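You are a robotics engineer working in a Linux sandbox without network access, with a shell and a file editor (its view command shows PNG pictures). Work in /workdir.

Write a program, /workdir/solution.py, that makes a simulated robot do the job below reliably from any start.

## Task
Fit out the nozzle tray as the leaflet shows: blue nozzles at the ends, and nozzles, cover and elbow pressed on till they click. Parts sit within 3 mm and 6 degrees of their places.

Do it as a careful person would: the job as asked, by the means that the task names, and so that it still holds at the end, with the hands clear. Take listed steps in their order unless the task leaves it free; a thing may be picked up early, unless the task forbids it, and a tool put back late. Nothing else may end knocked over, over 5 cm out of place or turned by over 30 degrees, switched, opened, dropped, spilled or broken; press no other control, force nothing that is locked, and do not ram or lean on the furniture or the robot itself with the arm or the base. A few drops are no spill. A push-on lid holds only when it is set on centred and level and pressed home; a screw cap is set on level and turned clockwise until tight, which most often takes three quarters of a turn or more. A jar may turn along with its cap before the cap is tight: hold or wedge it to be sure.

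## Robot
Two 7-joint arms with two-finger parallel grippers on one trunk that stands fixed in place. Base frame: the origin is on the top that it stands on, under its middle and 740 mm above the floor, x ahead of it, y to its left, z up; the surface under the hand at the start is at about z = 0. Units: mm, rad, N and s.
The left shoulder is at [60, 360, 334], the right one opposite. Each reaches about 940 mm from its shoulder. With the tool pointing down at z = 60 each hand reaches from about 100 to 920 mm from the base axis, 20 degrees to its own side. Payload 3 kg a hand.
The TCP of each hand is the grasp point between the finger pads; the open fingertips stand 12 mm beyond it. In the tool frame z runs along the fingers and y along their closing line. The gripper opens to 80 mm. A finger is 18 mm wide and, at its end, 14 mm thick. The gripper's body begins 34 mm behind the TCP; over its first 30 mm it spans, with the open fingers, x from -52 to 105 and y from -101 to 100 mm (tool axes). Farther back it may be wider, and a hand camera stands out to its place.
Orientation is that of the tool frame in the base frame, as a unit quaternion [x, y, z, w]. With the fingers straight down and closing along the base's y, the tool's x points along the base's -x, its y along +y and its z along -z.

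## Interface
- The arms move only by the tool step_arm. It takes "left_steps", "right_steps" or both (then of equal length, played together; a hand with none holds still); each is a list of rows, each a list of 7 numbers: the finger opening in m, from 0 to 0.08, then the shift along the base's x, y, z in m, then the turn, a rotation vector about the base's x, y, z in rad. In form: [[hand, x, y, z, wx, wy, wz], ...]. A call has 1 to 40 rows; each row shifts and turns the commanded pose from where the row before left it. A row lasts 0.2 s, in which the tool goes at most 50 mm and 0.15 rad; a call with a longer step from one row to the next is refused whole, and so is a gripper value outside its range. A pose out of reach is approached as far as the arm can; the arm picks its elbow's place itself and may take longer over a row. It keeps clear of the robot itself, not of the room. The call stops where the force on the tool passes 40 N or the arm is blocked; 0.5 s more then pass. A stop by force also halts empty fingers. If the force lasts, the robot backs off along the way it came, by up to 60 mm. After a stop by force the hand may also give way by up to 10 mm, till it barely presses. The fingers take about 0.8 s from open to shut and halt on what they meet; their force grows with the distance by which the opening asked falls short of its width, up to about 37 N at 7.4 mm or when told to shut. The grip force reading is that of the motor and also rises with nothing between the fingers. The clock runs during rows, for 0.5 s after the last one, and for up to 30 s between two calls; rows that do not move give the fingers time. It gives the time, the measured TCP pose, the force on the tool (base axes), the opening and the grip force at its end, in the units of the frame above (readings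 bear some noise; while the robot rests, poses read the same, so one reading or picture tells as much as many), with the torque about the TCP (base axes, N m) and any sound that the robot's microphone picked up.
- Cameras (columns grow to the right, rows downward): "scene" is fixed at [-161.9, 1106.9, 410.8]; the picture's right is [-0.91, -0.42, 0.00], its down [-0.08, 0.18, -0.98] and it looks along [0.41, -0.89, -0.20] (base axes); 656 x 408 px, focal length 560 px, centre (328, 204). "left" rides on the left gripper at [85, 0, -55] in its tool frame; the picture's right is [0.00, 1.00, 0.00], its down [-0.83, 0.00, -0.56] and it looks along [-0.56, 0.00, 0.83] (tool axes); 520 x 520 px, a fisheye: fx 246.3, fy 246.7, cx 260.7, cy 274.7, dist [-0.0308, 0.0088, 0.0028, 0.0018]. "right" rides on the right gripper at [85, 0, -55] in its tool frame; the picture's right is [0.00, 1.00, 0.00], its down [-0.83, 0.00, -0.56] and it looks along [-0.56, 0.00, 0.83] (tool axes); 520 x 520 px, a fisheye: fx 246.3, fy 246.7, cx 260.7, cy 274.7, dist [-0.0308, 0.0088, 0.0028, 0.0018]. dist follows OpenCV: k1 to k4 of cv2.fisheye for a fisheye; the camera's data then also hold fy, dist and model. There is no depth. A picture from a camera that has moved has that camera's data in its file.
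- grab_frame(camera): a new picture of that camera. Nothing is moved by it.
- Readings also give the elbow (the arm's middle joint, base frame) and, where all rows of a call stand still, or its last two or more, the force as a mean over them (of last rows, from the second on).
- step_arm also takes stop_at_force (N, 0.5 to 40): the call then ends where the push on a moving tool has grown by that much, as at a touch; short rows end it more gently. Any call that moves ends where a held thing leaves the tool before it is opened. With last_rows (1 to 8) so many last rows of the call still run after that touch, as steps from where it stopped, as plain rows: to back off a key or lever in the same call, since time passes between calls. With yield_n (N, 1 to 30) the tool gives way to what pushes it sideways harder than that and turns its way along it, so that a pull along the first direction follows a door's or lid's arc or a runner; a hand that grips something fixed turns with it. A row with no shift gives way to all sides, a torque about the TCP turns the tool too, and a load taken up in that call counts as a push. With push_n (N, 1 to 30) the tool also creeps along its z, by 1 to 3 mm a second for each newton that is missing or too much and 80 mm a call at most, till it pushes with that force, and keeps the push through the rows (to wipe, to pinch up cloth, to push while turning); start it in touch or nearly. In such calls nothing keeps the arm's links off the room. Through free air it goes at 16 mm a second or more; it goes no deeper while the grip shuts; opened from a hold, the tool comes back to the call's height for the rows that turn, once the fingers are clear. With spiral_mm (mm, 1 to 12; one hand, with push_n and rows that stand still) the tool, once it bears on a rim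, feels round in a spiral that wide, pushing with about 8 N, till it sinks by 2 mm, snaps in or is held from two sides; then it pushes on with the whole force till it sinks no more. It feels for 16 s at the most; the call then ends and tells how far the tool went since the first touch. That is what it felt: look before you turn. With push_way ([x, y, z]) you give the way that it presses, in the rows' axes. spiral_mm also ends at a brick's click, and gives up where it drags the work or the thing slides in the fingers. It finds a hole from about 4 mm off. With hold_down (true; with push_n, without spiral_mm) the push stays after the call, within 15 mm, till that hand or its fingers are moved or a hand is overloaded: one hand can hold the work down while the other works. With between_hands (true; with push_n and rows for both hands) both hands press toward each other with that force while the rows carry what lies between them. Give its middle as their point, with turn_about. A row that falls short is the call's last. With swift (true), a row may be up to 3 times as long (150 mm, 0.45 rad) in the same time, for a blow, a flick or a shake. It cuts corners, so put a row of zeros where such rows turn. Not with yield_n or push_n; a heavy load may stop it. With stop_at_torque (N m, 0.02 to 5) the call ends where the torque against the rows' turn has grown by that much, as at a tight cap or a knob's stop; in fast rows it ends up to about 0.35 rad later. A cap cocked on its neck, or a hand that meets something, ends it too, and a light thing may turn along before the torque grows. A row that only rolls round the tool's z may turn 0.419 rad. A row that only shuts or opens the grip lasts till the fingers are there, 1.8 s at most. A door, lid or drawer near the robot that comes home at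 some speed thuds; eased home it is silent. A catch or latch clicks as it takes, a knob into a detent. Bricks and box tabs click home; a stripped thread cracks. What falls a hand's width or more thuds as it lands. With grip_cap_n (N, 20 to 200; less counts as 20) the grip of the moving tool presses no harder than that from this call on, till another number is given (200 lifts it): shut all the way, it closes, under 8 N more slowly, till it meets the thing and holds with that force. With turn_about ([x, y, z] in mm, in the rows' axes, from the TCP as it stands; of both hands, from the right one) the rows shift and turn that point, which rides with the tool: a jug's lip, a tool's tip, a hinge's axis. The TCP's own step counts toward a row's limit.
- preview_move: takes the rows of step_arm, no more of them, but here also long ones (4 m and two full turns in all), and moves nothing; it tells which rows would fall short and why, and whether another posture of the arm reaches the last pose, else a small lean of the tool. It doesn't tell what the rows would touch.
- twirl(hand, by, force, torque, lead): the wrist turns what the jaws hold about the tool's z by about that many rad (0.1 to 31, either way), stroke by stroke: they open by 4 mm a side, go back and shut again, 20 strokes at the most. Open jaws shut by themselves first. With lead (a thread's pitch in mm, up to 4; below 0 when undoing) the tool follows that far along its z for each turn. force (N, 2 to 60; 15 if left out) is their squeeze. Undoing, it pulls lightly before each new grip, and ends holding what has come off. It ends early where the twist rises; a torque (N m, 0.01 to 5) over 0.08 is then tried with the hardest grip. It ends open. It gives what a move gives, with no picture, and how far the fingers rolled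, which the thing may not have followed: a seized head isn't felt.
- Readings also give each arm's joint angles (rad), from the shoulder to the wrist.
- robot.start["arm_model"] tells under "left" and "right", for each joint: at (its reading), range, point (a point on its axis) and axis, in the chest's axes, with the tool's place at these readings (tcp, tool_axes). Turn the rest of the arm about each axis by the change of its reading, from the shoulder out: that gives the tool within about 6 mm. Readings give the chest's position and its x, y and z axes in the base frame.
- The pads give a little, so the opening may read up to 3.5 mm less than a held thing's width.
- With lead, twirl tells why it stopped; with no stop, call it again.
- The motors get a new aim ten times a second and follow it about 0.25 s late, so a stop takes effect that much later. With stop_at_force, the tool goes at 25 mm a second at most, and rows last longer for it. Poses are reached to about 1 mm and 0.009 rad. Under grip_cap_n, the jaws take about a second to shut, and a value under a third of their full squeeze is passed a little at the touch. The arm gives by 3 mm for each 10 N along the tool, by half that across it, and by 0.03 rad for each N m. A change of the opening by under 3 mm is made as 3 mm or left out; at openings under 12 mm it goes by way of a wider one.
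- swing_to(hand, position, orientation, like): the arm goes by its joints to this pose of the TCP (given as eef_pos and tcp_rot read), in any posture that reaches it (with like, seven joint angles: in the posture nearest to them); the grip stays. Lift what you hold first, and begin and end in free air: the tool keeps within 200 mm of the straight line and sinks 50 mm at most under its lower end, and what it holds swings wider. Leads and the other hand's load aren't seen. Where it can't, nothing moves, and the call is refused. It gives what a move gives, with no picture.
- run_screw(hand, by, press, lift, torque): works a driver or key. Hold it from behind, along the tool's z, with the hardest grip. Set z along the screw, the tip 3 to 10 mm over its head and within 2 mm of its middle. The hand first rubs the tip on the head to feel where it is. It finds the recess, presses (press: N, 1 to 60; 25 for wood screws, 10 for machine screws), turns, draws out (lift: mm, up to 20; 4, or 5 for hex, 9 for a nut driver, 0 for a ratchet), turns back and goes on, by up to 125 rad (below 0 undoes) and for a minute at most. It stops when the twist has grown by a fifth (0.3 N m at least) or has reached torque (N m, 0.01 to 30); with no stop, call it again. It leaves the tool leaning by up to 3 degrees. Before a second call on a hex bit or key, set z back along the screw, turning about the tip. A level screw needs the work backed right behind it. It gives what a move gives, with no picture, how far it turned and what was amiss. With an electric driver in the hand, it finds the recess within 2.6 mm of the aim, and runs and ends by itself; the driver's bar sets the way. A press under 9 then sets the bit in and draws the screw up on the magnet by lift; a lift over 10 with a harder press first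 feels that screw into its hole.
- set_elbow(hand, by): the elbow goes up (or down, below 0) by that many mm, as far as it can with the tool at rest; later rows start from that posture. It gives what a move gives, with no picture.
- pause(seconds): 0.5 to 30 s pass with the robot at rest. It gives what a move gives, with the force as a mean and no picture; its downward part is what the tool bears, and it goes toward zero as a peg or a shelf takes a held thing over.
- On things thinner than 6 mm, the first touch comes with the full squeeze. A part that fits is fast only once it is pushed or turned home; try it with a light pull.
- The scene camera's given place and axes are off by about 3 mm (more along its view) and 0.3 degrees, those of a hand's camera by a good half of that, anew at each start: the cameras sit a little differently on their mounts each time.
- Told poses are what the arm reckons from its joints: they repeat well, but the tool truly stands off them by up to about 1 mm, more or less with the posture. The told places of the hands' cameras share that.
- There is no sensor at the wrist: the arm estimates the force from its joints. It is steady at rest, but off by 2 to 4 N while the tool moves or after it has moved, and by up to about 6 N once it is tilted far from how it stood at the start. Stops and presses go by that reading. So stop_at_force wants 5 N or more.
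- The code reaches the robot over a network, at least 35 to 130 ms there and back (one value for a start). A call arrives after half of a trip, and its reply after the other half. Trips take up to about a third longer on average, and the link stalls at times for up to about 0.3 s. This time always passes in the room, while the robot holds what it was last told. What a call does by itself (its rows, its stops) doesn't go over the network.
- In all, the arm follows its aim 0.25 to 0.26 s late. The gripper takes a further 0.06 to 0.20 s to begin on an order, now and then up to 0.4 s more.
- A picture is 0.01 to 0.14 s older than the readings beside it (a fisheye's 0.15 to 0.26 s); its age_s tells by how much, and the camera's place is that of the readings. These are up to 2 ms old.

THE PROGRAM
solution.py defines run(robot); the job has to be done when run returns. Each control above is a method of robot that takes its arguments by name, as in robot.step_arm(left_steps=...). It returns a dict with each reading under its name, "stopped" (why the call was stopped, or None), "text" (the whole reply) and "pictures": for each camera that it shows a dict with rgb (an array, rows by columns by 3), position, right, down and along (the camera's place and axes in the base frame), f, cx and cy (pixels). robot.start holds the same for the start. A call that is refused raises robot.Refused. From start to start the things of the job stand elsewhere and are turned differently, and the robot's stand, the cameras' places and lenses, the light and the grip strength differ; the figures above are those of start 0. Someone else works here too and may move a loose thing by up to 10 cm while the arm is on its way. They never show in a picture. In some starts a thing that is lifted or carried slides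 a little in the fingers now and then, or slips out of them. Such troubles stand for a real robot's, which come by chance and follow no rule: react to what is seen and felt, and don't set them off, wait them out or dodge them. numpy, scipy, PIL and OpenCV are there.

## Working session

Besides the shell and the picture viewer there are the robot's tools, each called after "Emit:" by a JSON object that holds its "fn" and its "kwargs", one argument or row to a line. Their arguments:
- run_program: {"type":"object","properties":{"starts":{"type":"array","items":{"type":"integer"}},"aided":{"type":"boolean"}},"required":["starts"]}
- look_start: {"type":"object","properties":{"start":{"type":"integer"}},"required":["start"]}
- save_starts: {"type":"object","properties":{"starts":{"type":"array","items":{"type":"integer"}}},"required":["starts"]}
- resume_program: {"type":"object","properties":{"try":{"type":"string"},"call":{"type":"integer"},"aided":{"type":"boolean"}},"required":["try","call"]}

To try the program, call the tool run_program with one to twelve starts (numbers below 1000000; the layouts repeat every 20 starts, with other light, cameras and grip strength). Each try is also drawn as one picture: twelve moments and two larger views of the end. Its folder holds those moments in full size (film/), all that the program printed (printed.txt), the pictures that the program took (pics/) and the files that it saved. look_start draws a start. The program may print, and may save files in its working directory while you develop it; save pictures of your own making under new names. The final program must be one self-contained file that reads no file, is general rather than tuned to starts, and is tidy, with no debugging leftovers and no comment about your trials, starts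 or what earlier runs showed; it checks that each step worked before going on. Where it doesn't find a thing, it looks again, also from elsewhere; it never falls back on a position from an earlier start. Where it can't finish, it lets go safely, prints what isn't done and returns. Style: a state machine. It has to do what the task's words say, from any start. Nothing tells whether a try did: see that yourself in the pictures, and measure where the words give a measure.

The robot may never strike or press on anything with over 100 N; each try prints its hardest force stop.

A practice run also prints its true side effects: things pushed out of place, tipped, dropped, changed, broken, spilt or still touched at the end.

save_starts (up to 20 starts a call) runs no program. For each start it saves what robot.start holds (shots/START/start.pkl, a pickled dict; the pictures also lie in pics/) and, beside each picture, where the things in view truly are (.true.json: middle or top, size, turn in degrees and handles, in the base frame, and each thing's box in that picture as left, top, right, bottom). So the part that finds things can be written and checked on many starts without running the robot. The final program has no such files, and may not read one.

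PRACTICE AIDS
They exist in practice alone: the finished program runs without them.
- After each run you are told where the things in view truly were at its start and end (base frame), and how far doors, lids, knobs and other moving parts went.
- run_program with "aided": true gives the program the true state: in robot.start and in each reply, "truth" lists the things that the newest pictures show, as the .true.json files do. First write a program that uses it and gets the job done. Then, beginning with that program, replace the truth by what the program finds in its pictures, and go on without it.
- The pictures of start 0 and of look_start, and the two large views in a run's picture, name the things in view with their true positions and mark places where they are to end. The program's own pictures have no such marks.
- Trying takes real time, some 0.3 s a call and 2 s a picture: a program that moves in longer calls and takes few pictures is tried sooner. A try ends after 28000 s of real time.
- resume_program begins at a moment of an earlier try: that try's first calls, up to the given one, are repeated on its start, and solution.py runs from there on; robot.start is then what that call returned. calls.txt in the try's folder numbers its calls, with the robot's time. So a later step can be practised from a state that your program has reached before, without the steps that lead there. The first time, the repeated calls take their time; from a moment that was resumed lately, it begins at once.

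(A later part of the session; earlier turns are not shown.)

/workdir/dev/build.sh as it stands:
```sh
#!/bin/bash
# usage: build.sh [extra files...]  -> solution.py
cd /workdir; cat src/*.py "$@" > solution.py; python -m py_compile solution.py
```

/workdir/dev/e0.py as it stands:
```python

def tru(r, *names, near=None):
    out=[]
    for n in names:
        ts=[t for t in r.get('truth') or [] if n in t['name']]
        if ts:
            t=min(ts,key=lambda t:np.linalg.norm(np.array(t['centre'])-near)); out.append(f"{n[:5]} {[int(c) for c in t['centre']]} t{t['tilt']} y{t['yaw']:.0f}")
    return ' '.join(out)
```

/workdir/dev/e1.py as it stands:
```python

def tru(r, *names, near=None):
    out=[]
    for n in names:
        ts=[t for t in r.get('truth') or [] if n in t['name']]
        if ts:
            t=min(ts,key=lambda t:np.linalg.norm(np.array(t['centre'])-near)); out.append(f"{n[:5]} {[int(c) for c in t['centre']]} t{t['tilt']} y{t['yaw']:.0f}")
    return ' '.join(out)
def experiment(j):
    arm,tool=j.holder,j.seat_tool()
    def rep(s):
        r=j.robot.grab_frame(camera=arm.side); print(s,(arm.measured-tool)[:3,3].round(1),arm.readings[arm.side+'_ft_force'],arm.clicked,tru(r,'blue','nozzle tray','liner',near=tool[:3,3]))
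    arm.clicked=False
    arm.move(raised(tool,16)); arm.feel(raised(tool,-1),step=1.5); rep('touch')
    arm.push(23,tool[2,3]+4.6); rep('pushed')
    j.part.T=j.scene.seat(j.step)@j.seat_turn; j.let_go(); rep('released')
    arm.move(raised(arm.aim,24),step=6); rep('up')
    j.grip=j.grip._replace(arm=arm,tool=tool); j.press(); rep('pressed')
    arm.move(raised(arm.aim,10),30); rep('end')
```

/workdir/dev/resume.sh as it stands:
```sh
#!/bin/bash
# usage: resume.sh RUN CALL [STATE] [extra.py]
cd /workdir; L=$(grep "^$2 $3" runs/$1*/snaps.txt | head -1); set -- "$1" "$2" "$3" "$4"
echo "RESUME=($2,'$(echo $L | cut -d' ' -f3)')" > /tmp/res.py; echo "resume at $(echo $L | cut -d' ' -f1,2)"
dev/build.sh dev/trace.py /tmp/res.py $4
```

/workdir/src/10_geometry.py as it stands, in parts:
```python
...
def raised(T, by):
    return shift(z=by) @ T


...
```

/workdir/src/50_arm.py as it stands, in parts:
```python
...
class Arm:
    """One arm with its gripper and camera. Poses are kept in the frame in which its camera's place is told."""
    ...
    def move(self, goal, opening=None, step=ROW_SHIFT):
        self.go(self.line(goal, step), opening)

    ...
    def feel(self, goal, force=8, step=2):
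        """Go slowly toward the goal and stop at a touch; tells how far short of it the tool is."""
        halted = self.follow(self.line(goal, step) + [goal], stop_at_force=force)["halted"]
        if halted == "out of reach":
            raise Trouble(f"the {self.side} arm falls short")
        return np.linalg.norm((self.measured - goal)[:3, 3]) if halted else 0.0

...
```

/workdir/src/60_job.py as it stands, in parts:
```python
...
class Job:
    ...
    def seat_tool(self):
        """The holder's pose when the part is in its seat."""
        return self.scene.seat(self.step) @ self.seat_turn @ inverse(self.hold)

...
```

```bash
cd /workdir && grep "view .* left\|swing left\|left.*TOUCH\|left.*changed by" runs/029_start23/trace.txt | tail -32 | cut -c1-130; grep -A12 "== present" runs/029_start28/trace.txt | grep "joints" | sed -n 7,12p; cat dev/e0.py > dev/e1.py; cat >> dev/e1.py <<'EOF'
def experiment(j):
    f0=Arm.follow
    def f(self,path,*a,**k):
        r=f0(self,path,*a,**k); print([l for l in r['text'].splitlines() if not l.startswith(('left_','chest','right_tcp','right_ft','right_fi','right_gr'))]); return r
    Arm.follow=f
    arm=j.holder; tool=j.seat_tool(); arm.move(raised(tool,16)); arm.feel(raised(tool,-1),step=1.5)
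EOF
dev/resume.sh 029_start28 121 insert dev/e1.py
```

```text
   view 25 left present tool [ 220.3 -161.   121.8] aimerr [-1.3  0.8 -0.2]
   view 26 left present tool [ 250.8 -144.7   73.1] aimerr [-1.4  1.1 -0.4]
   feel left {'stop_at_force': 8} at [ 251.9 -145.4   58.4] goal [ 252.3 -145.3   52.7] F [1.3, 0.0, -0.1] gap 14.8  the force on 
   view 27 left check tool [ 251.8 -144.7  101. ] aimerr [-0.5  0.6  1. ]
   swing left [-0.2  0.7  1.6  2.1 -0.8  1.2 -0.8] -> [ 1.1  0.   0.1  2.2 -0.   0.9 -1.4] err [0.3 0.1 0.2]
   feel left {'stop_at_force': 8} at [363.6  63.6  39.8] goal [362.5  64.1  36.1] F [0.5, -2.0, -0.1] gap 0.0  the force on the to
   swing left [-0.2 -0.6 -0.5  2.7 -0.3  1.  -0.4] -> [-1.3  1.   1.9  2.6 -0.6  0.5  1.1] err [0.2 0.3 0. ]
   view 31 left hand_over tool [410.6 -10.3 175.1] aimerr [-0.5 -0.1 -0.1]
   view 32 left present tool [ 222.5 -206.9  122.4] aimerr [-0.  -0.6  0.4]
   view 33 left present tool [ 252.5 -189.6   74.4] aimerr [-0.   0.   0.8]
   feel left {'stop_at_force': 8} at [ 253.1 -190.2   60.1] goal [ 252.7 -189.6   52.6] F [1.4, -1.3, 0.5] gap 14.8  the force on 
   feel left {'stop_at_force': 8} at [ 252.6 -190.5   64.6] goal [ 252.  -190.    60.5] F [2.3, -0.7, 1.0] gap 0.0  the force on t
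   view 34 left check tool [ 251.9 -189.9   99.9] aimerr [-0.1  0.1 -0.1]
   swing left [-2.6  1.2  2.1  2.6 -1.   1.5  0.1] -> [-0.7 -0.6 -0.   2.7 -0.   1.  -0.7] err [ 0.2 -0.4  0.2]
   view 40 left inspect tool [340.3 -34.9 105.2] aimerr [-0.6  0.2  0.2]
   view 41 left approach tool [339.9  22.7  86.7] aimerr [-0.4  0.1  0.5]
   view 42 left present tool [ 252.4 -267.5  122.6] aimerr [-0.3  0.5  0.6]
   view 43 left present tool [ 251.7 -233.6   76.3] aimerr [-0.9  0.7  1.1]
   feel left {'stop_at_force': 8} at [ 251.9 -234.3   59.5] goal [ 252.8 -233.8   54.4] F [1.3, -0.9, -0.8] gap 15.2  the force on
   feel left {'stop_at_force': 8} at [ 252.3 -234.7   64.3] goal [ 252.7 -233.7   61.1] F [0.0, 0.6, -0.1] gap 0.0  the force on t
   view 44 left check tool [ 252.3 -233.8   99.7] aimerr [-0.4 -0.1 -0.3]
   view 48 left inspect tool [ 366.4 -259.3  105.1] aimerr [-0.1 -1.7  0.1]
   view 49 left approach tool [ 381.5 -203.2   74.7] aimerr [-0.3 -1.4  0.1]
   view 50 left present tool [220.6 -93.1 122.7] aimerr [ 0.2 -2.   0.7]
   view 51 left present tool [ 250.9 -112.    78.6] aimerr [ 0.6 -2.1  0. ]
   feel left {'stop_at_force': 8} at [ 250.7 -112.3   71. ] goal [ 250.3 -109.7   53.5] F [0.7, -1.4, -0.3] gap 26.9  the force on
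   view 52 left present tool [220.3 -94.2 121.4] aimerr [ 0.3 -1.9 -0.6]
   view 53 left present tool [ 251.  -112.1   77.7] aimerr [ 0.6 -2.  -0.7]
   feel left {'stop_at_force': 8} at [ 251.1 -110.9   69.3] goal [ 250.4 -109.6   53.5] F [0.6, -0.7, -0.8] gap 26.9  the force on
   view 54 left present tool [221.  -94.  121.7] aimerr [ 0.8 -2.1 -0.3]
   view 55 left present tool [ 250.  -111.6   78.2] aimerr [ 0.3 -2.   0.3]
   feel left {'stop_at_force': 8} at [ 251.6 -112.3   69.9] goal [ 251.1 -110.    53. ] F [-0.3, -0.2, 0.0] gap 26.9  the force on
   joints right [ 282. -130.  122.] yaw 30 lean 0 [-1.3  0.4  1.9  2.9 -0.9  0.5  0.9]
   joints right [ 251. -148.   74.] yaw 30 lean 0 [-1.1  0.1  1.7  3.  -0.6  0.1  0.7]
   joints right [ 281. -130.  122.] yaw 30 lean 0 [-1.5  0.6  2.1  2.9 -0.8  0.7  0.8]
   joints right [ 251. -148.   76.] yaw 30 lean 1 [-1.5  0.4  2.   3.  -0.9  0.5  0.9]
   joints right [ 280. -131.  122.] yaw 30 lean 1 [-1.5  0.6  2.1  2.9 -0.8  0.7  0.8]
   joints right [ 252. -148.   76.] yaw 30 lean 1 [-1.5  0.4  2.   3.  -0.9  0.5  0.9]
resume at 121 insert
```

Emit:
{"fn": "resume_program", "kwargs": {
  "try": "029_start28",
  "call": 121
}}

```text
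start 28: the program ran to its end; ended at 238 s after 2 calls; force stops 0; side effects: wt nozzle0 is still touched; picture: runs/030_start28/film.png
truly, at the start (base frame, mm): tray liner middle [440.0, 80.0, 30.0], turned -90.0 degrees; splash cone middle [383.0, -116.0, 23.0], turned 125.0 degrees; white drip nozzle middle [386.0, 304.0, 8.0], turned -48.0 degrees; white drip nozzle middle [381.0, 115.0, 20.0], turned 117.0 degrees; blue drip nozzle middle [340.0, 156.0, 28.0], turned -90.0 degrees; white drip nozzle middle [340.0, 68.0, 28.0], turned -90.0 degrees; white drip nozzle middle [340.0, -20.0, 28.0], turned -90.0 degrees; blue drip nozzle middle [380.0, 45.0, 20.0], turned -135.0 degrees; tray cover middle [440.0, -300.0, 25.0], turned -90.0 degrees; feed elbow middle [368.0, -325.0, 20.0], turned -82.0 degrees; tray leaflet middle [625.0, -105.0, 133.0], turned -89.0 degrees; tray kit board middle [335.0, -110.0, 16.0], turned -90.0 degrees; nozzle tray middle [250.0, -110.0, 35.0], turned -90.0 degrees
truly, at the end (base frame, mm): tray liner middle [250.0, -110.0, 40.0], turned 90.0 degrees; splash cone middle [383.0, -116.0, 23.0], turned 125.0 degrees; white drip nozzle middle [251.0, -145.0, 54.0], turned -46.0 degrees; white drip nozzle middle [380.0, 114.0, 20.0], turned -161.0 degrees; blue drip nozzle middle [340.0, 156.0, 28.0], turned -90.0 degrees; white drip nozzle middle [250.0, -30.0, 37.0], turned -45.0 degrees; white drip nozzle middle [250.0, -74.0, 37.0], turned -30.0 degrees; blue drip nozzle middle [379.0, 46.0, 20.0], turned 137.0 degrees; tray cover middle [440.0, -300.0, 25.0], turned -90.0 degrees; feed elbow middle [368.0, -325.0, 20.0], turned -82.0 degrees; nozzle tray middle [250.0, -110.0, 35.0], turned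 -90.0 degrees; tray kit board middle [335.0, -110.0, 16.0], turned -90.0 degrees; tray leaflet middle [625.0, -105.0, 133.0], turned -89.0 degrees
['time_s: 235.1', 'right_eef_pos: [250.1, -145.8, 70.8]', 'right_joint angles: [-0.929, 0.068, 1.602, 3.033, -0.527, 0.127, 0.675]', 'right_elbow: [136.9, -326.3, 649.1]', "right joints allow a turn about the tool's z of: [1.396, 0.0]"]
['time_s: 238.3', 'right_eef_pos: [250.1, -145.9, 70.8]', 'right_joint angles: [-0.929, 0.068, 1.602, 3.033, -0.527, 0.129, 0.675]', 'right_elbow: [136.9, -326.3, 649.1]', "right joints allow a turn about the tool's z of: [1.396, 0.0]"]
```

```bash
cd /workdir && ls && wc -l src/*.py && cat src/10_geometry.py src/20_models.py src/25_kit.py
```

```text
__pycache__
dev
lay.py
pics
runs
shots
solution.py
src
start0
v
  217 src/10_geometry.py
   43 src/20_models.py
   89 src/25_kit.py
   51 src/30_camera.py
  132 src/40_fit.py
  190 src/45_find.py
  109 src/47_scene.py
  194 src/50_arm.py
  159 src/55_plan.py
  410 src/60_job.py
 1594 total
from collections import namedtuple
from functools import lru_cache
from itertools import product

import cv2
import numpy as np
from scipy.spatial.transform import Rotation

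# ---------------------------------------------------------------- frames (mm, rad; poses are 4 x 4 matrices)

EX, EY, EZ = np.eye(3)


def unit(v):
    v = np.asarray(v, float)
    return v / (np.linalg.norm(v, axis=-1, keepdims=True) + 1e-12)


def pose(p=(0, 0, 0), R=None):
    T = np.eye(4)
    T[:3, 3] = p
    if R is not None:
        T[:3, :3] = R
    return T


def shift(x=0.0, y=0.0, z=0.0):
    return pose((x, y, z))


def turn(axis, degrees):
    return pose(R=Rotation.from_rotvec(np.radians(degrees) * unit(axis)).as_matrix())


def twist(x):
    """The pose for a shift x[:3] and a rotation vector x[3:]."""
    return pose(x[:3], cv2.Rodrigues(np.array(x[3:], float))[0])


def inverse(T):
    return pose(-T[:3, :3].T @ T[:3, 3], T[:3, :3].T)


def apply(T, P):
    return np.asarray(P, float) @ T[:3, :3].T + T[:3, 3]


def rotation_between(A, B):
    """The rotation vector, in the outer axes, that takes pose A to pose B."""
    return Rotation.from_matrix(B[:3, :3] @ A[:3, :3].T).as_rotvec()


def angle(a, b):
    return np.degrees(np.arccos(np.clip(unit(a) @ unit(b), -1, 1)))


def heading(v):
    return np.degrees(np.arctan2(v[1], v[0]))


def blend(A, B, s):
    R = Rotation.from_rotvec(s * rotation_between(A, B)).as_matrix() @ A[:3, :3]
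    return pose(A[:3, 3] + s * (B[:3, 3] - A[:3, 3]), R)


def raised(T, by):
    return shift(z=by) @ T


def at_height(T, z):
    return raised(T, z - T[2, 3])


def level(T):
    return pose(T[:3, 3]) @ turn(EZ, heading(T[:3, 0]))


def wrap(degrees):
    return (degrees + 180) % 360 - 180


def across(axis):
    """Two unit vectors square to the axis and to each other."""
    u = unit(np.cross(axis, EX if abs(axis[0]) < 0.8 else EY))
    return u, np.cross(axis, u)


# ---------------------------------------------------------------- solids

class Line:
    """A straight edge."""

    def __init__(self, a, b):
        self.a, self.b = np.array(a, float), np.array(b, float)

    def edges(self, eye, step):
        n = max(2, int(np.linalg.norm(self.b - self.a) / step))
        s = (np.arange(n)[:, None] + 0.5) / n
        return self.a + s * (self.b - self.a), np.tile(unit(self.b - self.a), (n, 1))


class Ring:
    """A round edge, such as the rim of a hole."""

    def __init__(self, centre, radius, axis=EZ):
        self.centre, self.radius, self.axis = np.array(centre, float), radius, unit(axis)

    def edges(self, eye, step):
        n = max(16, int(2 * np.pi * self.radius / step))
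        a = np.arange(n)[:, None] * 2 * np.pi / n
        u, v = across(self.axis)
        return self.centre + self.radius * (np.cos(a) * u + np.sin(a) * v), np.cos(a) * v - np.sin(a) * u


class Rod:
    """A cylinder, or a cone's frustum, between two points; its rims may be rounded."""

    def __init__(self, a, b, ra, rb=None, fillet=0.0):
        self.a, self.b, self.fillet = np.array(a, float), np.array(b, float), fillet
        self.ra, self.rb = ra, ra if rb is None else rb
        self.length, self.axis = np.linalg.norm(self.b - self.a), unit(self.b - self.a)

    def distance(self, P):
        d = P - self.a
        h = d @ self.axis
        r = np.sqrt(np.maximum((d * d).sum(-1) - h * h, 0))
        dr = r - (self.ra + (self.rb - self.ra) * np.clip(h / self.length, 0, 1)) + self.fillet
        dh = np.maximum(-h, h - self.length) + self.fillet
        return np.hypot(np.maximum(dr, 0), np.maximum(dh, 0)) + np.minimum(np.maximum(dr, dh), 0) - self.fillet

    def rim(self, centre, radius, outward, eye, step):
        """A rounded rim shows as its contour where it turns away from the eye, and by its shading elsewhere."""
        P, tangent = Ring(centre, radius, self.axis).edges(eye, step)
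        radial = unit(P - centre)
        side, end = (radial * (eye - P)).sum(1, keepdims=True), (eye - P) @ outward[:, None]
        normal = unit(np.where(side * end < 0, abs(end) * radial + abs(side) * outward, radial + outward))
        return P + self.fillet * (normal - radial - outward), tangent

    def edges(self, eye, step):
        found = [self.rim(self.a, self.ra, -self.axis, eye, step), self.rim(self.b, self.rb, self.axis, eye, step)]
        d = eye - self.a
        h = d @ self.axis
        out = d - h * self.axis
        c = (self.ra + (self.rb - self.ra) * h / self.length) / (np.linalg.norm(out) + 1e-9)
        if abs(c) < 0.95:
            for side in (1, -1):
                n = c * unit(out) + side * np.sqrt(1 - c * c) * np.cross(self.axis, unit(out))
                inset = self.fillet * self.axis
                found.append(Line(self.a + self.ra * n + inset, self.b + self.rb * n - inset).edges(eye, step))
        return np.vstack([p for p, _ in found]), np.vstack([t for _, t in found])

    def corners(self):
        return gather_edges([Ring(self.a, self.ra, self.axis), Ring(self.b, self.rb, self.axis)], None, 100)[0]

    def surface(self, step):
        levels = np.linspace(0, 1, int(np.ceil(self.length / step)) + 1)
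        rings = [Ring(self.a + s * (self.b - self.a), self.ra + s * (self.rb - self.ra), self.axis) for s in levels]
        return np.vstack([gather_edges(rings, None, step)[0], self.a, self.b])


class Box:
    """A block, square to the axes, between two corners."""

    def __init__(self, a, b):
        self.lo, self.hi = np.minimum(a, b).astype(float), np.maximum(a, b).astype(float)

    def distance(self, P):
        q = np.maximum(self.lo - P, P - self.hi)
        return np.linalg.norm(np.maximum(q, 0), axis=-1) + np.minimum(q.max(-1), 0)

    def corners(self):
        return self.surface(1e6)

    def surface(self, step):
        ticks = [np.linspace(lo, hi, int(np.ceil((hi - lo) / step)) + 1) for lo, hi in zip(self.lo, self.hi)]
        P = np.stack(np.meshgrid(*ticks), -1).reshape(-1, 3)
        return P[self.distance(P) > -1e-6]


def gather_edges(items, eye, step):
    parts = [item.edges(eye, step) for item in items]
    return np.vstack([p for p, _ in parts]), np.vstack([t for _, t in parts])


def rectangle(length, width, z, middle=(0, 0)):
    corners = [(middle[0] + sx * length / 2, middle[1] + sy * width / 2, z)
               for sx, sy in ((1, 1), (-1, 1), (-1, -1), (1, -1))]
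    return [Line(corners[i - 1], corners[i]) for i in range(4)]


class Shape:
    """A thing's solids and the further edges (marks) by which it is seen, in its own frame."""

    def __init__(self, solids, marks=(), step=1.5):
        self.solids, self.step = solids, step
        self.drawn = [s for s in solids if isinstance(s, Rod)] + list(marks)
        self.corners = [s.corners() for s in solids]

    def distance(self, P):
        return np.min([s.distance(P) for s in self.solids], axis=0)

    def surface(self, step):
        return np.vstack([s.surface(step) for s in self.solids])

    def hides(self, P, eye, margin):
        """Which points cannot be seen from the eye because of this shape."""
        if not self.solids:
            return np.zeros(len(P), bool)
        way = np.r_[0.6, 1.2, np.arange(2.0, 20), np.arange(20.0, 90, 2)]
        rays = P[:, None] + way[:, None] * unit(eye - P)[:, None]
        return self.distance(rays).min(1) < margin

    def outline(self, eye):
        """Points and tangents of the edges that show from the eye."""
        P, tangent = gather_edges(self.drawn, eye, self.step)
        seen = ~self.hides(P, eye, -0.12)
        return P[seen], tangent[seen]

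# ---------------------------------------------------------------- the gripper, in its tool frame

TIP = 12.0


def fingers(gap):
    solids = []
    for side in (1, -1):
        for half_width, inner, outer, z0, z1 in ((9, 0, 14.5, -5.5, TIP), (9.5, 8, 18, -10, -5.5),
                                                 (10, 11, 21.5, -15, -10), (10.5, 13, 26.5, -34, -15)):
            solids.append(Box((-half_width, side * (gap / 2 + inner), z0), (half_width, side * (gap / 2 + outer), z1)))
    return solids


HAND_BODY = [Box((-21, -101, -50), (21, 101, -34)), Box((-27, -102, -65), (27, 102, -50)),
             Box((-32, -102, -102), (32, 102, -65)), Box((-52, -23, -82), (-20, 23, -39)),
             Rod((0, 0, -100), (0, 0, -215), 47), Box((-36, 0, -150), (36, 90, -108))]
HAND_CAMERA = [Box((70, -18, -82), (107, 18, -42)), Box((30, -8, -95), (80, 8, -60))]


def hand_shape(gap):
    return Shape(fingers(gap) + HAND_BODY + HAND_CAMERA)


@lru_cache(None)
def hand_points(gap):
    return np.vstack([Shape(fingers(gap)).surface(3.5), Shape(HAND_BODY + HAND_CAMERA).surface(14)])


def pointing_down(p, yaw):
    """The tool upright at p; at yaw 0 its camera is on the robot's side."""
    return pose(p) @ turn(EZ, yaw) @ turn(EY, 180)


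def pad_marks(gap):
    """The edges of the two black finger pads, as the hand's own camera sees them."""
    marks = []
    for side in (1, -1):
        for a, b in (((8.75, 9.35, -2.5), (8.75, 9.16, 9)), ((5, 8.3, -5.5), (-6, 8.3, -5.5)),
                     ((8.75, 3.5, 12.44), (8.75, 7.5, 12.44)), ((-8.75, 3, -5.5), (-8.75, 7, -5.5))):
            marks.append(Line(*[(x, side * (gap / 2 + y), z) for x, y, z in (a, b)]))
    return Shape([], marks, step=0.7)

# ---------------------------------------------------------------- the kit
# The kit's frame lies on the table under the tray's middle; x runs along the tray to the robot's right.

HOLES = (-124, -80, -36, 36, 80, 124)
BOARD_TOP, TRAY_FLOOR, LINER_TOP, RIM, COVER_TOP, BOSS_TOP = 12, 30, 34, 58, 62, 77

TRAY = Shape([Box((-150, -31, BOARD_TOP), (150, 31, TRAY_FLOOR))]
             + [Box((-150, s * 28, TRAY_FLOOR), (150, s * 31, RIM)) for s in (1, -1)]
             + [Box((s * 147, -31, TRAY_FLOOR), (s * 150, 31, RIM)) for s in (1, -1)],
             rectangle(300, 62, RIM) + rectangle(294, 56, RIM), step=4)
TRAY_HOLES = [Ring((x, 0, TRAY_FLOOR), 4.1) for x in HOLES]
BOARD = Box((-380, -75, -5), (380, 245, BOARD_TOP))
LABEL = Box((-61, -71, BOARD_TOP - 1), (61, -57, BOARD_TOP))
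RACK, STAND = Box((-335, 77, 0), (-65, 103, 25)), Box((215, 70, 0), (245, 100, 25))
RAILS = [Box((x - 4, 155, 0), (x + 4, 225, 20)) for x in (-290, -90)]
CLAMPS = ([Box((x - 15, s * 31, 0), (x + 15, s * 44, 32)) for x in (-125, 0, 125) for s in (1, -1)]
          + [Box((s * 150, -20, 0), (s * 163, 20, 32)) for s in (1, -1)])
SOCKETS = [(-310 + 44 * i, 90) for i in range(6)] + [(230, 85)] + [(x, 0) for x in HOLES]
FIXTURES = Shape(TRAY.solids + [RACK, STAND] + RAILS + CLAMPS)
KIT = Shape(FIXTURES.solids + [BOARD],
            rectangle(300, 62, RIM) + [Ring((x, y, 25), 4.5) for x, y in SOCKETS[:6]]
            + rectangle(760, 320, BOARD_TOP, (0, 85)), step=6)

LEAFLET_WIDTH, LEAFLET_HEIGHT, LEAFLET_LEAN = 420, 297, 27
LEAFLET = Shape([Box((-LEAFLET_WIDTH / 2, 0, 0), (LEAFLET_WIDTH / 2, 120, LEAFLET_HEIGHT))])

# Each part has its origin on its axis, in the face by which it bears on its seat or, for the plates, in the top face.
NOZZLE = Shape([Rod((0, 0, 0), (0, 0, 18), 8, fillet=0.6), Rod((0, 0, -12), (0, 0, 4), 4, fillet=1.7)],
               [Ring((0, 0, 18), 2.75)], step=1)
CONE = Shape([Rod((0, 0, 0), (0, 0, 16), 14), Rod((0, 0, 16), (0, 0, 22), 14, 0.5)], [Ring((0, 0, 0), 7.3)])
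ELBOW = Shape([Rod((0, 0, 0), (0, 0, 24), 9), Rod((0, 0, -12), (0, 0, 0), 6), Rod((0, 0, 16), (20, 0, 16), 5.4),
               Rod((20, 0, 16), (29, 0, 16), 6.7)], step=1)
LINER = Shape([Box((-146, -27, -4), (146, 27, 0)), Rod((0, 0, 0), (0, 0, 16), 6.8)],
              rectangle(292, 54, 0) + [Ring((x, 0, 0), 5) for x in HOLES], step=3)
COVER = Shape([Box((-150, -31, -4), (150, 31, 0)), Box((-146, -27.5, -10), (146, 27.5, -4)),
               Rod((0, 0, 0), (0, 0, 15), 12)], rectangle(300, 62, 0) + [Ring((0, 0, 15), 6.3)], step=3)


class Kind:
    """A sort of thing.

    paint: the materials it looks like.
    rests: the ways it can rest on level ground, each a pose with the turns about the vertical worth trying.
    turns: the turns about its own axis that leave it the same.
    top, sides: where on its axis it is gripped from its top and from its side, each with its width there.
    """

    def __init__(self, name, shape, paint, width, rests, turns, top=None, sides=()):
        self.name, self.shape, self.paint, self.width, self.rests = name, shape, paint, width, rests
        self.turns, self.top, self.sides = turns, top, sides
        self.plate = width > 50
        self.least_area = 5000 if self.plate else 0.3 * width ** 2
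        self.points = shape.surface(5 if self.plate else 2.5)

    def top_grips(self, lean=0):
        """The tool's poses, in the thing's frame, in which it is held for fitting."""
        return [pointing_down((0, 0, self.top[0]), yaw + 90 * self.plate) @ turn(EY, lean) for yaw in (0, 180)]


def lying(height, middle, roll=0):
    return shift(z=height) @ turn(EY, 90) @ turn(EZ, 90 + roll) @ shift(*np.negative(middle))


ROUND, HALF_ROUND = range(0, 360, 15), range(0, 180, 3)
WHITE_NOZZLE, BLUE_NOZZLE = (
    Kind(name, NOZZLE, paint, 16, [(lying(8, (0, 0, 6)), ROUND), (shift(), [0])], ROUND, (20, 16), [(-12, 8), (-3, 16)])
    for name, paint in (("white nozzle", {"white": 1, "cover": 0.7}), ("blue nozzle", {"blue": 1})))
SPLASH_CONE = Kind("cone", CONE, {"red": 1}, 28, [(shift(), [0]), (lying(14, (0, 0, 9)), ROUND)], ROUND,
                   (20.5, 28), [(0, 28), (4, 28), (8, 28), (12, 28)])
FEED_ELBOW = Kind("elbow", ELBOW, {"brass": 1}, 18,
                  [(lying(9, (5, 0, 11), 5), ROUND), (lying(9, (5, 0, 11), 175), ROUND), (shift(), ROUND)], [0],
                  (22, 18), [(-11.5, 12), (-2, 18)])
TRAY_LINER = Kind("liner", LINER, {"liner": 1}, 54, [(shift(z=12), HALF_ROUND), (shift(z=4), HALF_ROUND)], [0, 180],
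                  (16, 13.6))
TRAY_COVER = Kind("cover", COVER, {"cover": 1, "white": 0.5}, 62, [(shift(z=10), HALF_ROUND)], [0, 180], (16, 24))
EMPTY_TRAY = Kind("tray", Shape(TRAY.solids, TRAY.drawn + TRAY_HOLES, 4), {}, 62, [], [0, 180])
PARTS = (TRAY_LINER, TRAY_COVER, SPLASH_CONE, FEED_ELBOW, BLUE_NOZZLE, WHITE_NOZZLE)
LEVELS = {EMPTY_TRAY: 0, TRAY_LINER: LINER_TOP, TRAY_COVER: COVER_TOP}

# The leaflet's steps: the part, what it goes on, its seat there, how deep it goes in, how near its seat it has
# surely passed the last rim, and whether it clicks.
Step = namedtuple("Step", "kind base seat depth caught clicks")
STEPS = ([Step(TRAY_LINER, EMPTY_TRAY, shift(z=LINER_TOP), RIM - TRAY_FLOOR, 4, False)]
         + [Step(WHITE_NOZZLE, TRAY_LINER, shift(x), 12, 6.3, True) for x in HOLES[1:-1]]
         + [Step(BLUE_NOZZLE, TRAY_LINER, shift(x), 12, 6.3, True) for x in (HOLES[0], HOLES[-1])]
         + [Step(SPLASH_CONE, TRAY_LINER, shift(), 16, 6, False),
            Step(TRAY_COVER, EMPTY_TRAY, shift(z=COVER_TOP), 6, 3.5, True),
            Step(FEED_ELBOW, TRAY_COVER, shift(z=BOSS_TOP - COVER_TOP), 12, 6.3, True)])
```

```bash
cd /workdir && cat src/50_arm.py src/55_plan.py
```

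```text
# ---------------------------------------------------------------- the arms

ROW_SHIFT, ROW_TURN = 45.0, 0.14
REACH = (262, 778)
ROLL_SPAN = 156
TRAVEL_HEIGHT = 122.0
GIVE = 0.3


class Trouble(Exception):
    """A step did not go as planned."""


def rows_between(A, B, step=ROW_SHIFT):
    return max(np.linalg.norm((B - A)[:3, 3]) / step, np.linalg.norm(rotation_between(A, B)) / ROW_TURN)


def lean_of(T):
    """The rotation vector by which the tool leans out of the upright."""
    return unit(np.cross(-EZ, T[:3, 2])) * np.radians(angle(-EZ, T[:3, 2]))


def yaw_of(T):
    return heading(-Rotation.from_rotvec(-lean_of(T)).apply(T[:3, 0]))


def upright(T):
    return pointing_down(T[:3, 3], yaw_of(T))


class Arm:
    """One arm with its gripper and camera. Poses are kept in the frame in which its camera's place is told."""

    def __init__(self, robot, side, readings):
        self.robot, self.side, self.readings = robot, side, readings
        self.sign = 1 if side == "left" else -1
        self.shoulder = np.array([60.0, self.sign * 360.0, 334.0])
        self.home = pointing_down((330, self.sign * 600, 300), 0)
        self.opening, self.mount, self.biases, self.unreached = 80.0, None, [], []
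        self.clicks = 0
        self.aim = self.take(robot.start).tool

    @property
    def gap(self):
        return self.readings[self.side + "_finger_gap"]

    @property
    def bias(self):
        return np.median(self.biases[-5:], axis=0)

    @property
    def measured(self):
        return pose(self.readings[self.side + "_eef_pos"] + self.bias,
                    Rotation.from_quat(self.readings[self.side + "_tcp_rot"]).as_matrix())

    def take(self, reply):
        view = View(reply["pictures"][self.side], self.gap)
        if self.mount is None and self.gap > 70:
            self.mount = calibrate_mount(view)
        if self.mount is not None:
            view.set_mount(self.mount)
        self.biases.append(view.tool[:3, 3] - self.readings[self.side + "_eef_pos"])
        return view

    def look(self):
        return self.take(self.robot.grab_frame(camera=self.side))

    def polar(self, T):
        """A pose as azimuth, radius, height, roll and lean about the shoulder, where the roll has no jump."""
        d = T[:3, 3] - self.shoulder
        roll = wrap(yaw_of(T) - heading(d) + 45 * self.sign)
        return np.r_[heading(d), np.hypot(*d[:2]), T[2, 3], roll, lean_of(T)[:2]]

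    def from_polar(self, q):
        azimuth, radius, z, roll = q[:4]
        p = self.shoulder + radius * turn(EZ, azimuth)[:3, 0]
        return twist([p[0], p[1], z, q[4], q[5], 0]) @ pointing_down((0, 0, 0), roll + azimuth - 45 * self.sign)

    def strain(self, T):
        """0 where the pose is easily reached, growing toward the arm's limits, and infinite beyond them."""
        radius = np.hypot(*(apply(T, (0, 0, -200)) - self.shoulder)[:2])
        roll = abs(self.polar(T)[3])
        if not REACH[0] <= radius <= REACH[1] or roll > ROLL_SPAN:
            return np.inf
        if any(rows_between(T, U, 15) < 2 for U in self.unreached):
            return np.inf
        return roll / 400 + (max(0, roll - 125) + max(0, REACH[0] + 25 - radius, radius - REACH[1] + 30)) / 15

    def reaches(self, T):
        return self.strain(T) < np.inf

    def follow(self, path, opening=None, **options):
        """Run through the poses, one a row. A stop or a row that falls short ends it and is told in the reply."""
        self.opening = self.opening if opening is None else opening
        for first in range(0, len(path), 40):
            poses = [self.aim] + path[first:first + 40]
            rows = [[self.opening / 1000, *(B[:3, 3] - A[:3, 3]) / 1000, *rotation_between(A, B)]
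                    for A, B in zip(poses, poses[1:])]
            reply = self.robot.step_arm(**{self.side + "_steps": np.array(rows).tolist()}, **options)
            self.readings.update(reply)
            self.aim = poses[-1]
            self.clicks += any(sound in str(reply.get("heard")) for sound in ("snap", "click"))
            reply["halted"] = reply["stopped"] or ("out of reach" if "out of reach" in reply["text"] else None)
            if reply["halted"] == "out of reach":
                self.unreached.append(path[-1])
            if reply["halted"] and "row's line" in reply["halted"]:
                way = unit(poses[-1][:3, 3] - poses[0][:3, 3])
                self.aim = pose(way * (way @ (self.measured - poses[-1])[:3, 3])) @ poses[-1]
            elif reply["halted"]:
                self.aim = self.measured
            if reply["halted"]:
                break
        return reply

    def line(self, goal, step=ROW_SHIFT, start=None):
        start = self.aim if start is None else start
        n = int(np.ceil(rows_between(start, goal, step) - 1e-6))
        return [blend(start, goal, (i + 1) / n) for i in range(n)]

    def sweep(self, start, goal):
        """A straight way that keeps off the shoulder, with the wrist rolling the way its joint allows."""
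        a, b = self.polar(start), self.polar(goal)

        def at(s):
            q, d = a + s * (b - a), blend(start, goal, s)[:3, 3] - self.shoulder
            return self.from_polar([heading(d), max(np.hypot(*d[:2]), min(q[1], REACH[0] + 15)), *q[2:]])

        n = 1
        while True:
            path = [at(s) for s in np.linspace(0, 1, n + 1)]
            longest = max(rows_between(A, B) for A, B in zip(path, path[1:]))
            if longest <= 1:
                return path[1:]
            n = int(n * longest) + 1

    def go(self, path, opening=None):
        """Follow a path through free air and come to rest at its end."""
        halted = self.follow(path + (path[-1:] or [self.aim]), opening)["halted"]
        if halted:
            raise Trouble(f"the {self.side} arm was halted: {halted}")

    def move(self, goal, opening=None, step=ROW_SHIFT):
        self.go(self.line(goal, step), opening)

    def travel(self, goal, opening=None, limit=np.inf):
        """Rise, draw back behind the limit in x, swing round the shoulder, and come forward and down on the goal."""
        high = [at_height(T, max(T[2, 3], TRAVEL_HEIGHT)) for T in (self.aim, goal)]
        back = [shift(min(0, limit + 0.5 * (T[2, 3] - TRAVEL_HEIGHT) - T[0, 3])) @ T for T in high]
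        self.go(self.line(high[0]) + self.line(back[0], start=high[0]) + self.sweep(*back)
                + self.line(high[1], start=back[1]) + self.line(goal, start=high[1]), opening)

    @property
    def at_home(self):
        return rows_between(self.aim, self.home) < 0.2

    @property
    def askew(self):
        """Whether the upper arm or the forearm has rolled far out of the plain posture."""
        return np.abs(self.readings[self.side + "_joint angles"])[[2, 4]].max() > 1.15

    def swing(self, goal, like=None):
        """Go by the joints, through free air, into a posture like the given one; by default the plain one."""
        azimuth, _, _, roll = self.polar(goal)[:4]
        plain = [np.radians(-self.sign * azimuth), 0, 0, 2.4, 0, 0.9, np.radians(self.sign * roll - 45)]
        reply = self.robot.swing_to(hand=self.side, position=(goal[:3, 3] - self.bias).tolist(), like=like or plain,
                                    orientation=Rotation.from_matrix(goal[:3, :3]).as_quat().tolist())
        self.readings.update(reply)
        self.aim = self.measured if reply["stopped"] else goal
        if reply["stopped"]:
            raise Trouble(f"the {self.side} arm was halted: {reply['stopped']}")

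    def feel(self, goal, force=8, step=2):
        """Go slowly toward the goal and stop at a touch; tells how far short of it the tool is."""
        halted = self.follow(self.line(goal, step) + [goal], stop_at_force=force)["halted"]
        if halted == "out of reach":
            raise Trouble(f"the {self.side} arm falls short")
        return np.linalg.norm((self.measured - goal)[:3, 3]) if halted else 0.0

    def push(self, force, lowest):
        """Press down by steps till a click, that force, or that lowest height; then ease off."""
        pressing, clicks = 0.0, self.clicks
        for _ in range(12):
            if self.clicks > clicks or pressing > force or self.measured[2, 3] < lowest:
                break
            reply = self.follow(self.line(raised(self.aim, -2), 1))
            pressing = reply[self.side + "_ft_force"][2]
            if reply["halted"]:
                break
        self.follow([raised(self.aim, GIVE * max(0, pressing - 4))])

    def grip(self, opening):
        self.follow([self.aim], opening)
        return self.gap

# ---------------------------------------------------------------- choosing grips and poses by their cost

RELEASE, DRAG = 4.5, 28.0
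HAND_OVER_COST, LAY_DOWN_COST = 1.0, 7.0
MIDDLE = np.array([410.0, 0.0, 135.0])

Choice = namedtuple("Choice", "cost pose")
Grip = namedtuple("Grip", "cost arm tool opening width")
Drag = namedtuple("Drag", "cost arm tool way")
NO_CHOICE = Choice(np.inf, None)


def cheapest(choices):
    return min(choices, key=lambda choice: choice.cost, default=NO_CHOICE)


def tightness(room):
    return 3 * max(0.0, 3.5 - room)


def ways_to_take(thing):
    """The ways to take a thing from above: cost, tool pose, and the thing's width between the pads."""
    kind, T = thing.kind, thing.T
    if thing.upright:
        if angle(T[:3, 2], EZ) < 6:
            T = level(T)
        for yaw, lean in product([t for t in kind.turns if t < 180], (0, 15, -15)):
            for grip in kind.top_grips(lean):
                yield abs(lean) / 3, T @ turn(EZ, yaw) @ grip, kind.top[1]
        return
    yaw, deep = heading(T[:3, 2]), kind.width / 2 - 2
    for (along, width), flip, lean, bite in product(kind.sides, (0, 180), (0, 15, -15, -30), (deep, 0.6 * deep)):
        tool = pointing_down(apply(T, (0, 0, along)), yaw + flip) @ turn(EY, lean) @ shift(z=bite - TIP)
        yield abs(lean) / 15 + (bite < deep) + (width == kind.width), tool, width


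class Planner:
    """Chooses how to take, pass on, lay down and fit a part. A hold is a part's pose in its holder's tool frame."""

    def __init__(self, scene, arms):
        self.scene, self.arms = scene, arms
        self.chance = np.random.default_rng(0)

    def other(self, arm):
        return self.arms[self.arms[0] is arm]

    def picking(self, step, thing, variety=0.0):
        """The best grip on a thing, counting what has to follow from it; variety brings other grips into play."""
        grips = []
        for cost, tool, width in ways_to_take(thing):
            strains = [(arm.strain(tool), arm) for arm in self.arms]
            if min(strain for strain, _ in strains) < np.inf:
                for margin, extra in ((12, 0), (7, 1)):
                    total = cost + extra + tightness(self.scene.room(tool, width + margin))
                    total += variety * self.chance.random()
                    grips += [Grip(total + strain, arm, tool, width + margin, width) for strain, arm in strains]
        best = Grip(np.inf, None, None, 0, 0)
        for grip in sorted(grips, key=lambda grip: grip.cost):
            if grip.cost >= best.cost:
                break
            hold = inverse(grip.tool) @ thing.T
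            rest = min(cheapest(self.seatings(step, grip.arm, hold)).cost,
                       self.taking(step, grip.arm, hold, grip.width).cost, LAY_DOWN_COST)
            best = cheapest([best, grip._replace(cost=grip.cost + rest)])
        return best

    def seatings(self, step, arm, hold):
        """The turns about the seat's axis in which this arm can reach to fit the part."""
        if angle(hold[:3, 2], -EZ) < 28:
            for turned in (turn(EZ, yaw) for yaw in step.kind.turns):
                strain = arm.strain(self.scene.seat(step) @ turned @ inverse(hold))
                if strain < np.inf:
                    yield Choice(strain, turned)

    def fitting(self, step, arm, hold):
        """Of those turns, the one that leaves the fingers most room to open."""
        seat, gap = self.scene.seat(step), step.kind.top[1] + RELEASE
        return cheapest(Choice(strain + tightness(self.scene.room(seat @ turned @ inverse(hold), gap)) / 3, turned)
                        for strain, turned in self.seatings(step, arm, hold))

    @staticmethod
    def meeting(giver, hold):
        """Where the giver holds a part out, with its top toward the other arm and half upright."""
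        lean = angle(hold[:3, 2], -EZ) - 45
        return pointing_down(MIDDLE + 60 * giver.sign * EY, -90 * giver.sign) @ turn(EY, -lean)

    def taking(self, step, giver, hold, width):
        """The top grip in which the other hand best takes the part over."""
        choices, taker = [], self.other(giver)
        if hold[0, 2] < -0.7 and angle(hold[:3, 2], -EZ) < 112:
            for grip in step.kind.top_grips():
                room = hand_shape(width).distance(apply(hold @ grip, hand_points(step.kind.top[1] + 12))).min()
                if room > 1.5:
                    cost = HAND_OVER_COST + abs(yaw_of(self.meeting(giver, hold) @ hold @ grip)) / 600
                    cost += tightness(room) + cheapest(self.seatings(step, taker, inverse(grip))).cost
                    choices.append(Choice(cost, grip))
        return cheapest(choices)

    def laying(self, kind, arm, hold, rest):
        """A free place on the board, handy for both arms, for a part that rests with the tilt of pose rest."""
        kit, choices = self.scene.kit, []
        rest = pose(R=rest[:3, :3])
        rest = raised(rest, BOARD_TOP - apply(rest, kind.points)[:, 2].min())
        outline = apply(rest, kind.points[::3])
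        wanted = 12 if kind.plate else 32
        spots = apply(kit, [(x, y, 0) for x in range(-320, 321, 20) for y in range(70, 211, 20)])
        for spot, yaw in product(spots[self.scene.spacing(spots + 20 * EZ) > wanted / 2 + 8], ROUND):
            T = pose(spot) @ turn(EZ, yaw) @ rest
            cost = np.linalg.norm((spot - MIDDLE)[:2]) / 100
            if angle(T[:3, 2], EZ) > 45:
                cost += max(0, abs(heading(T[:3, 2])) - 30) / 10
            choices.append(Choice(cost, T))
        best = NO_CHOICE
        for cost, T in sorted(choices, key=lambda choice: choice.cost):
            if cost >= best.cost:
                break
            P = apply(T @ inverse(rest), outline)
            inner = apply(inverse(kit), P)
            if np.all((BOARD.lo + 12 < inner)[:, :2] & (inner < BOARD.hi - 12)[:, :2]):
                cost += arm.strain(T @ inverse(hold))
                if cost < best.cost:
                    cost += max(0, wanted - self.scene.spacing(P).min()) * 8 / wanted
                    best = cheapest([best, Choice(cost + tightness(self.scene.room(T @ inverse(hold), 45)), T)])
        return best

    def dragging(self, thing):
        """How the shut fingertips, set on a lying part's back, draw it into the open: arm, tool pose and way."""
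        body = thing.kind.shape.solids[0]
        back = apply(thing.T, (body.a + body.b) / 2) + body.ra * EZ
        P, ground = apply(thing.T, thing.kind.points), back[2] - 2 * body.ra
        ways = []
        for yaw in ROUND:
            way = turn(EZ, yaw)[:3, 0]
            moved = P + np.array([5, 10, 18, 30])[:, None, None] * way
            spacing = self.scene.spacing(moved, thing).min(1)
            if abs(self.scene.ground(back + 45 * way) - ground) < 2:
                ways.append(Choice(4 * max(0, -spacing.min()) - np.minimum(spacing, 18).mean(), way))
        drags = []
        for cost, way in sorted(ways, key=lambda choice: choice.cost)[:3]:
            for arm, turned in product(self.arms, range(0, 360, 90)):
                tool = pointing_down(back + TIP * EZ - (3 if turned % 180 else 0) * way, heading(way) + turned)
                strain = arm.strain(tool) + arm.strain(pose(DRAG * way) @ tool)
                if strain < np.inf:
                    room = min(self.scene.room(pose(s * way + 4 * EZ) @ tool, 0) for s in (0, DRAG / 2, DRAG))
                    drags.append(Drag(cost + strain + tightness(room) + 2 * (turned % 180 == 0), arm, tool, way))
        return min(drags, key=lambda drag: drag.cost, default=None)

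    def viewing(self, arm, p, yaw, heights, thing=None):
        """A pose of the tool from which its camera looks down on point p and, if one is given, on all of a thing."""
        choices = []
        for z, turned, back in product(heights, range(-180, 180, 30), (60, 30, 0)):
            T = pointing_down((p[0], p[1], z), yaw + turned) @ shift(-back)
            choices.append(Choice((z - heights[0]) / 20 + abs(turned) / 45 + (60 - back) / 30 + arm.strain(T), T))
        for choice in sorted(choices, key=lambda choice: choice.cost):
            if choice.cost < np.inf and (thing is None or thing.shows_from(choice.pose)):
                if self.scene.kit is None or self.scene.room(choice.pose, 80) > 12:
                    return choice
        return NO_CHOICE
```

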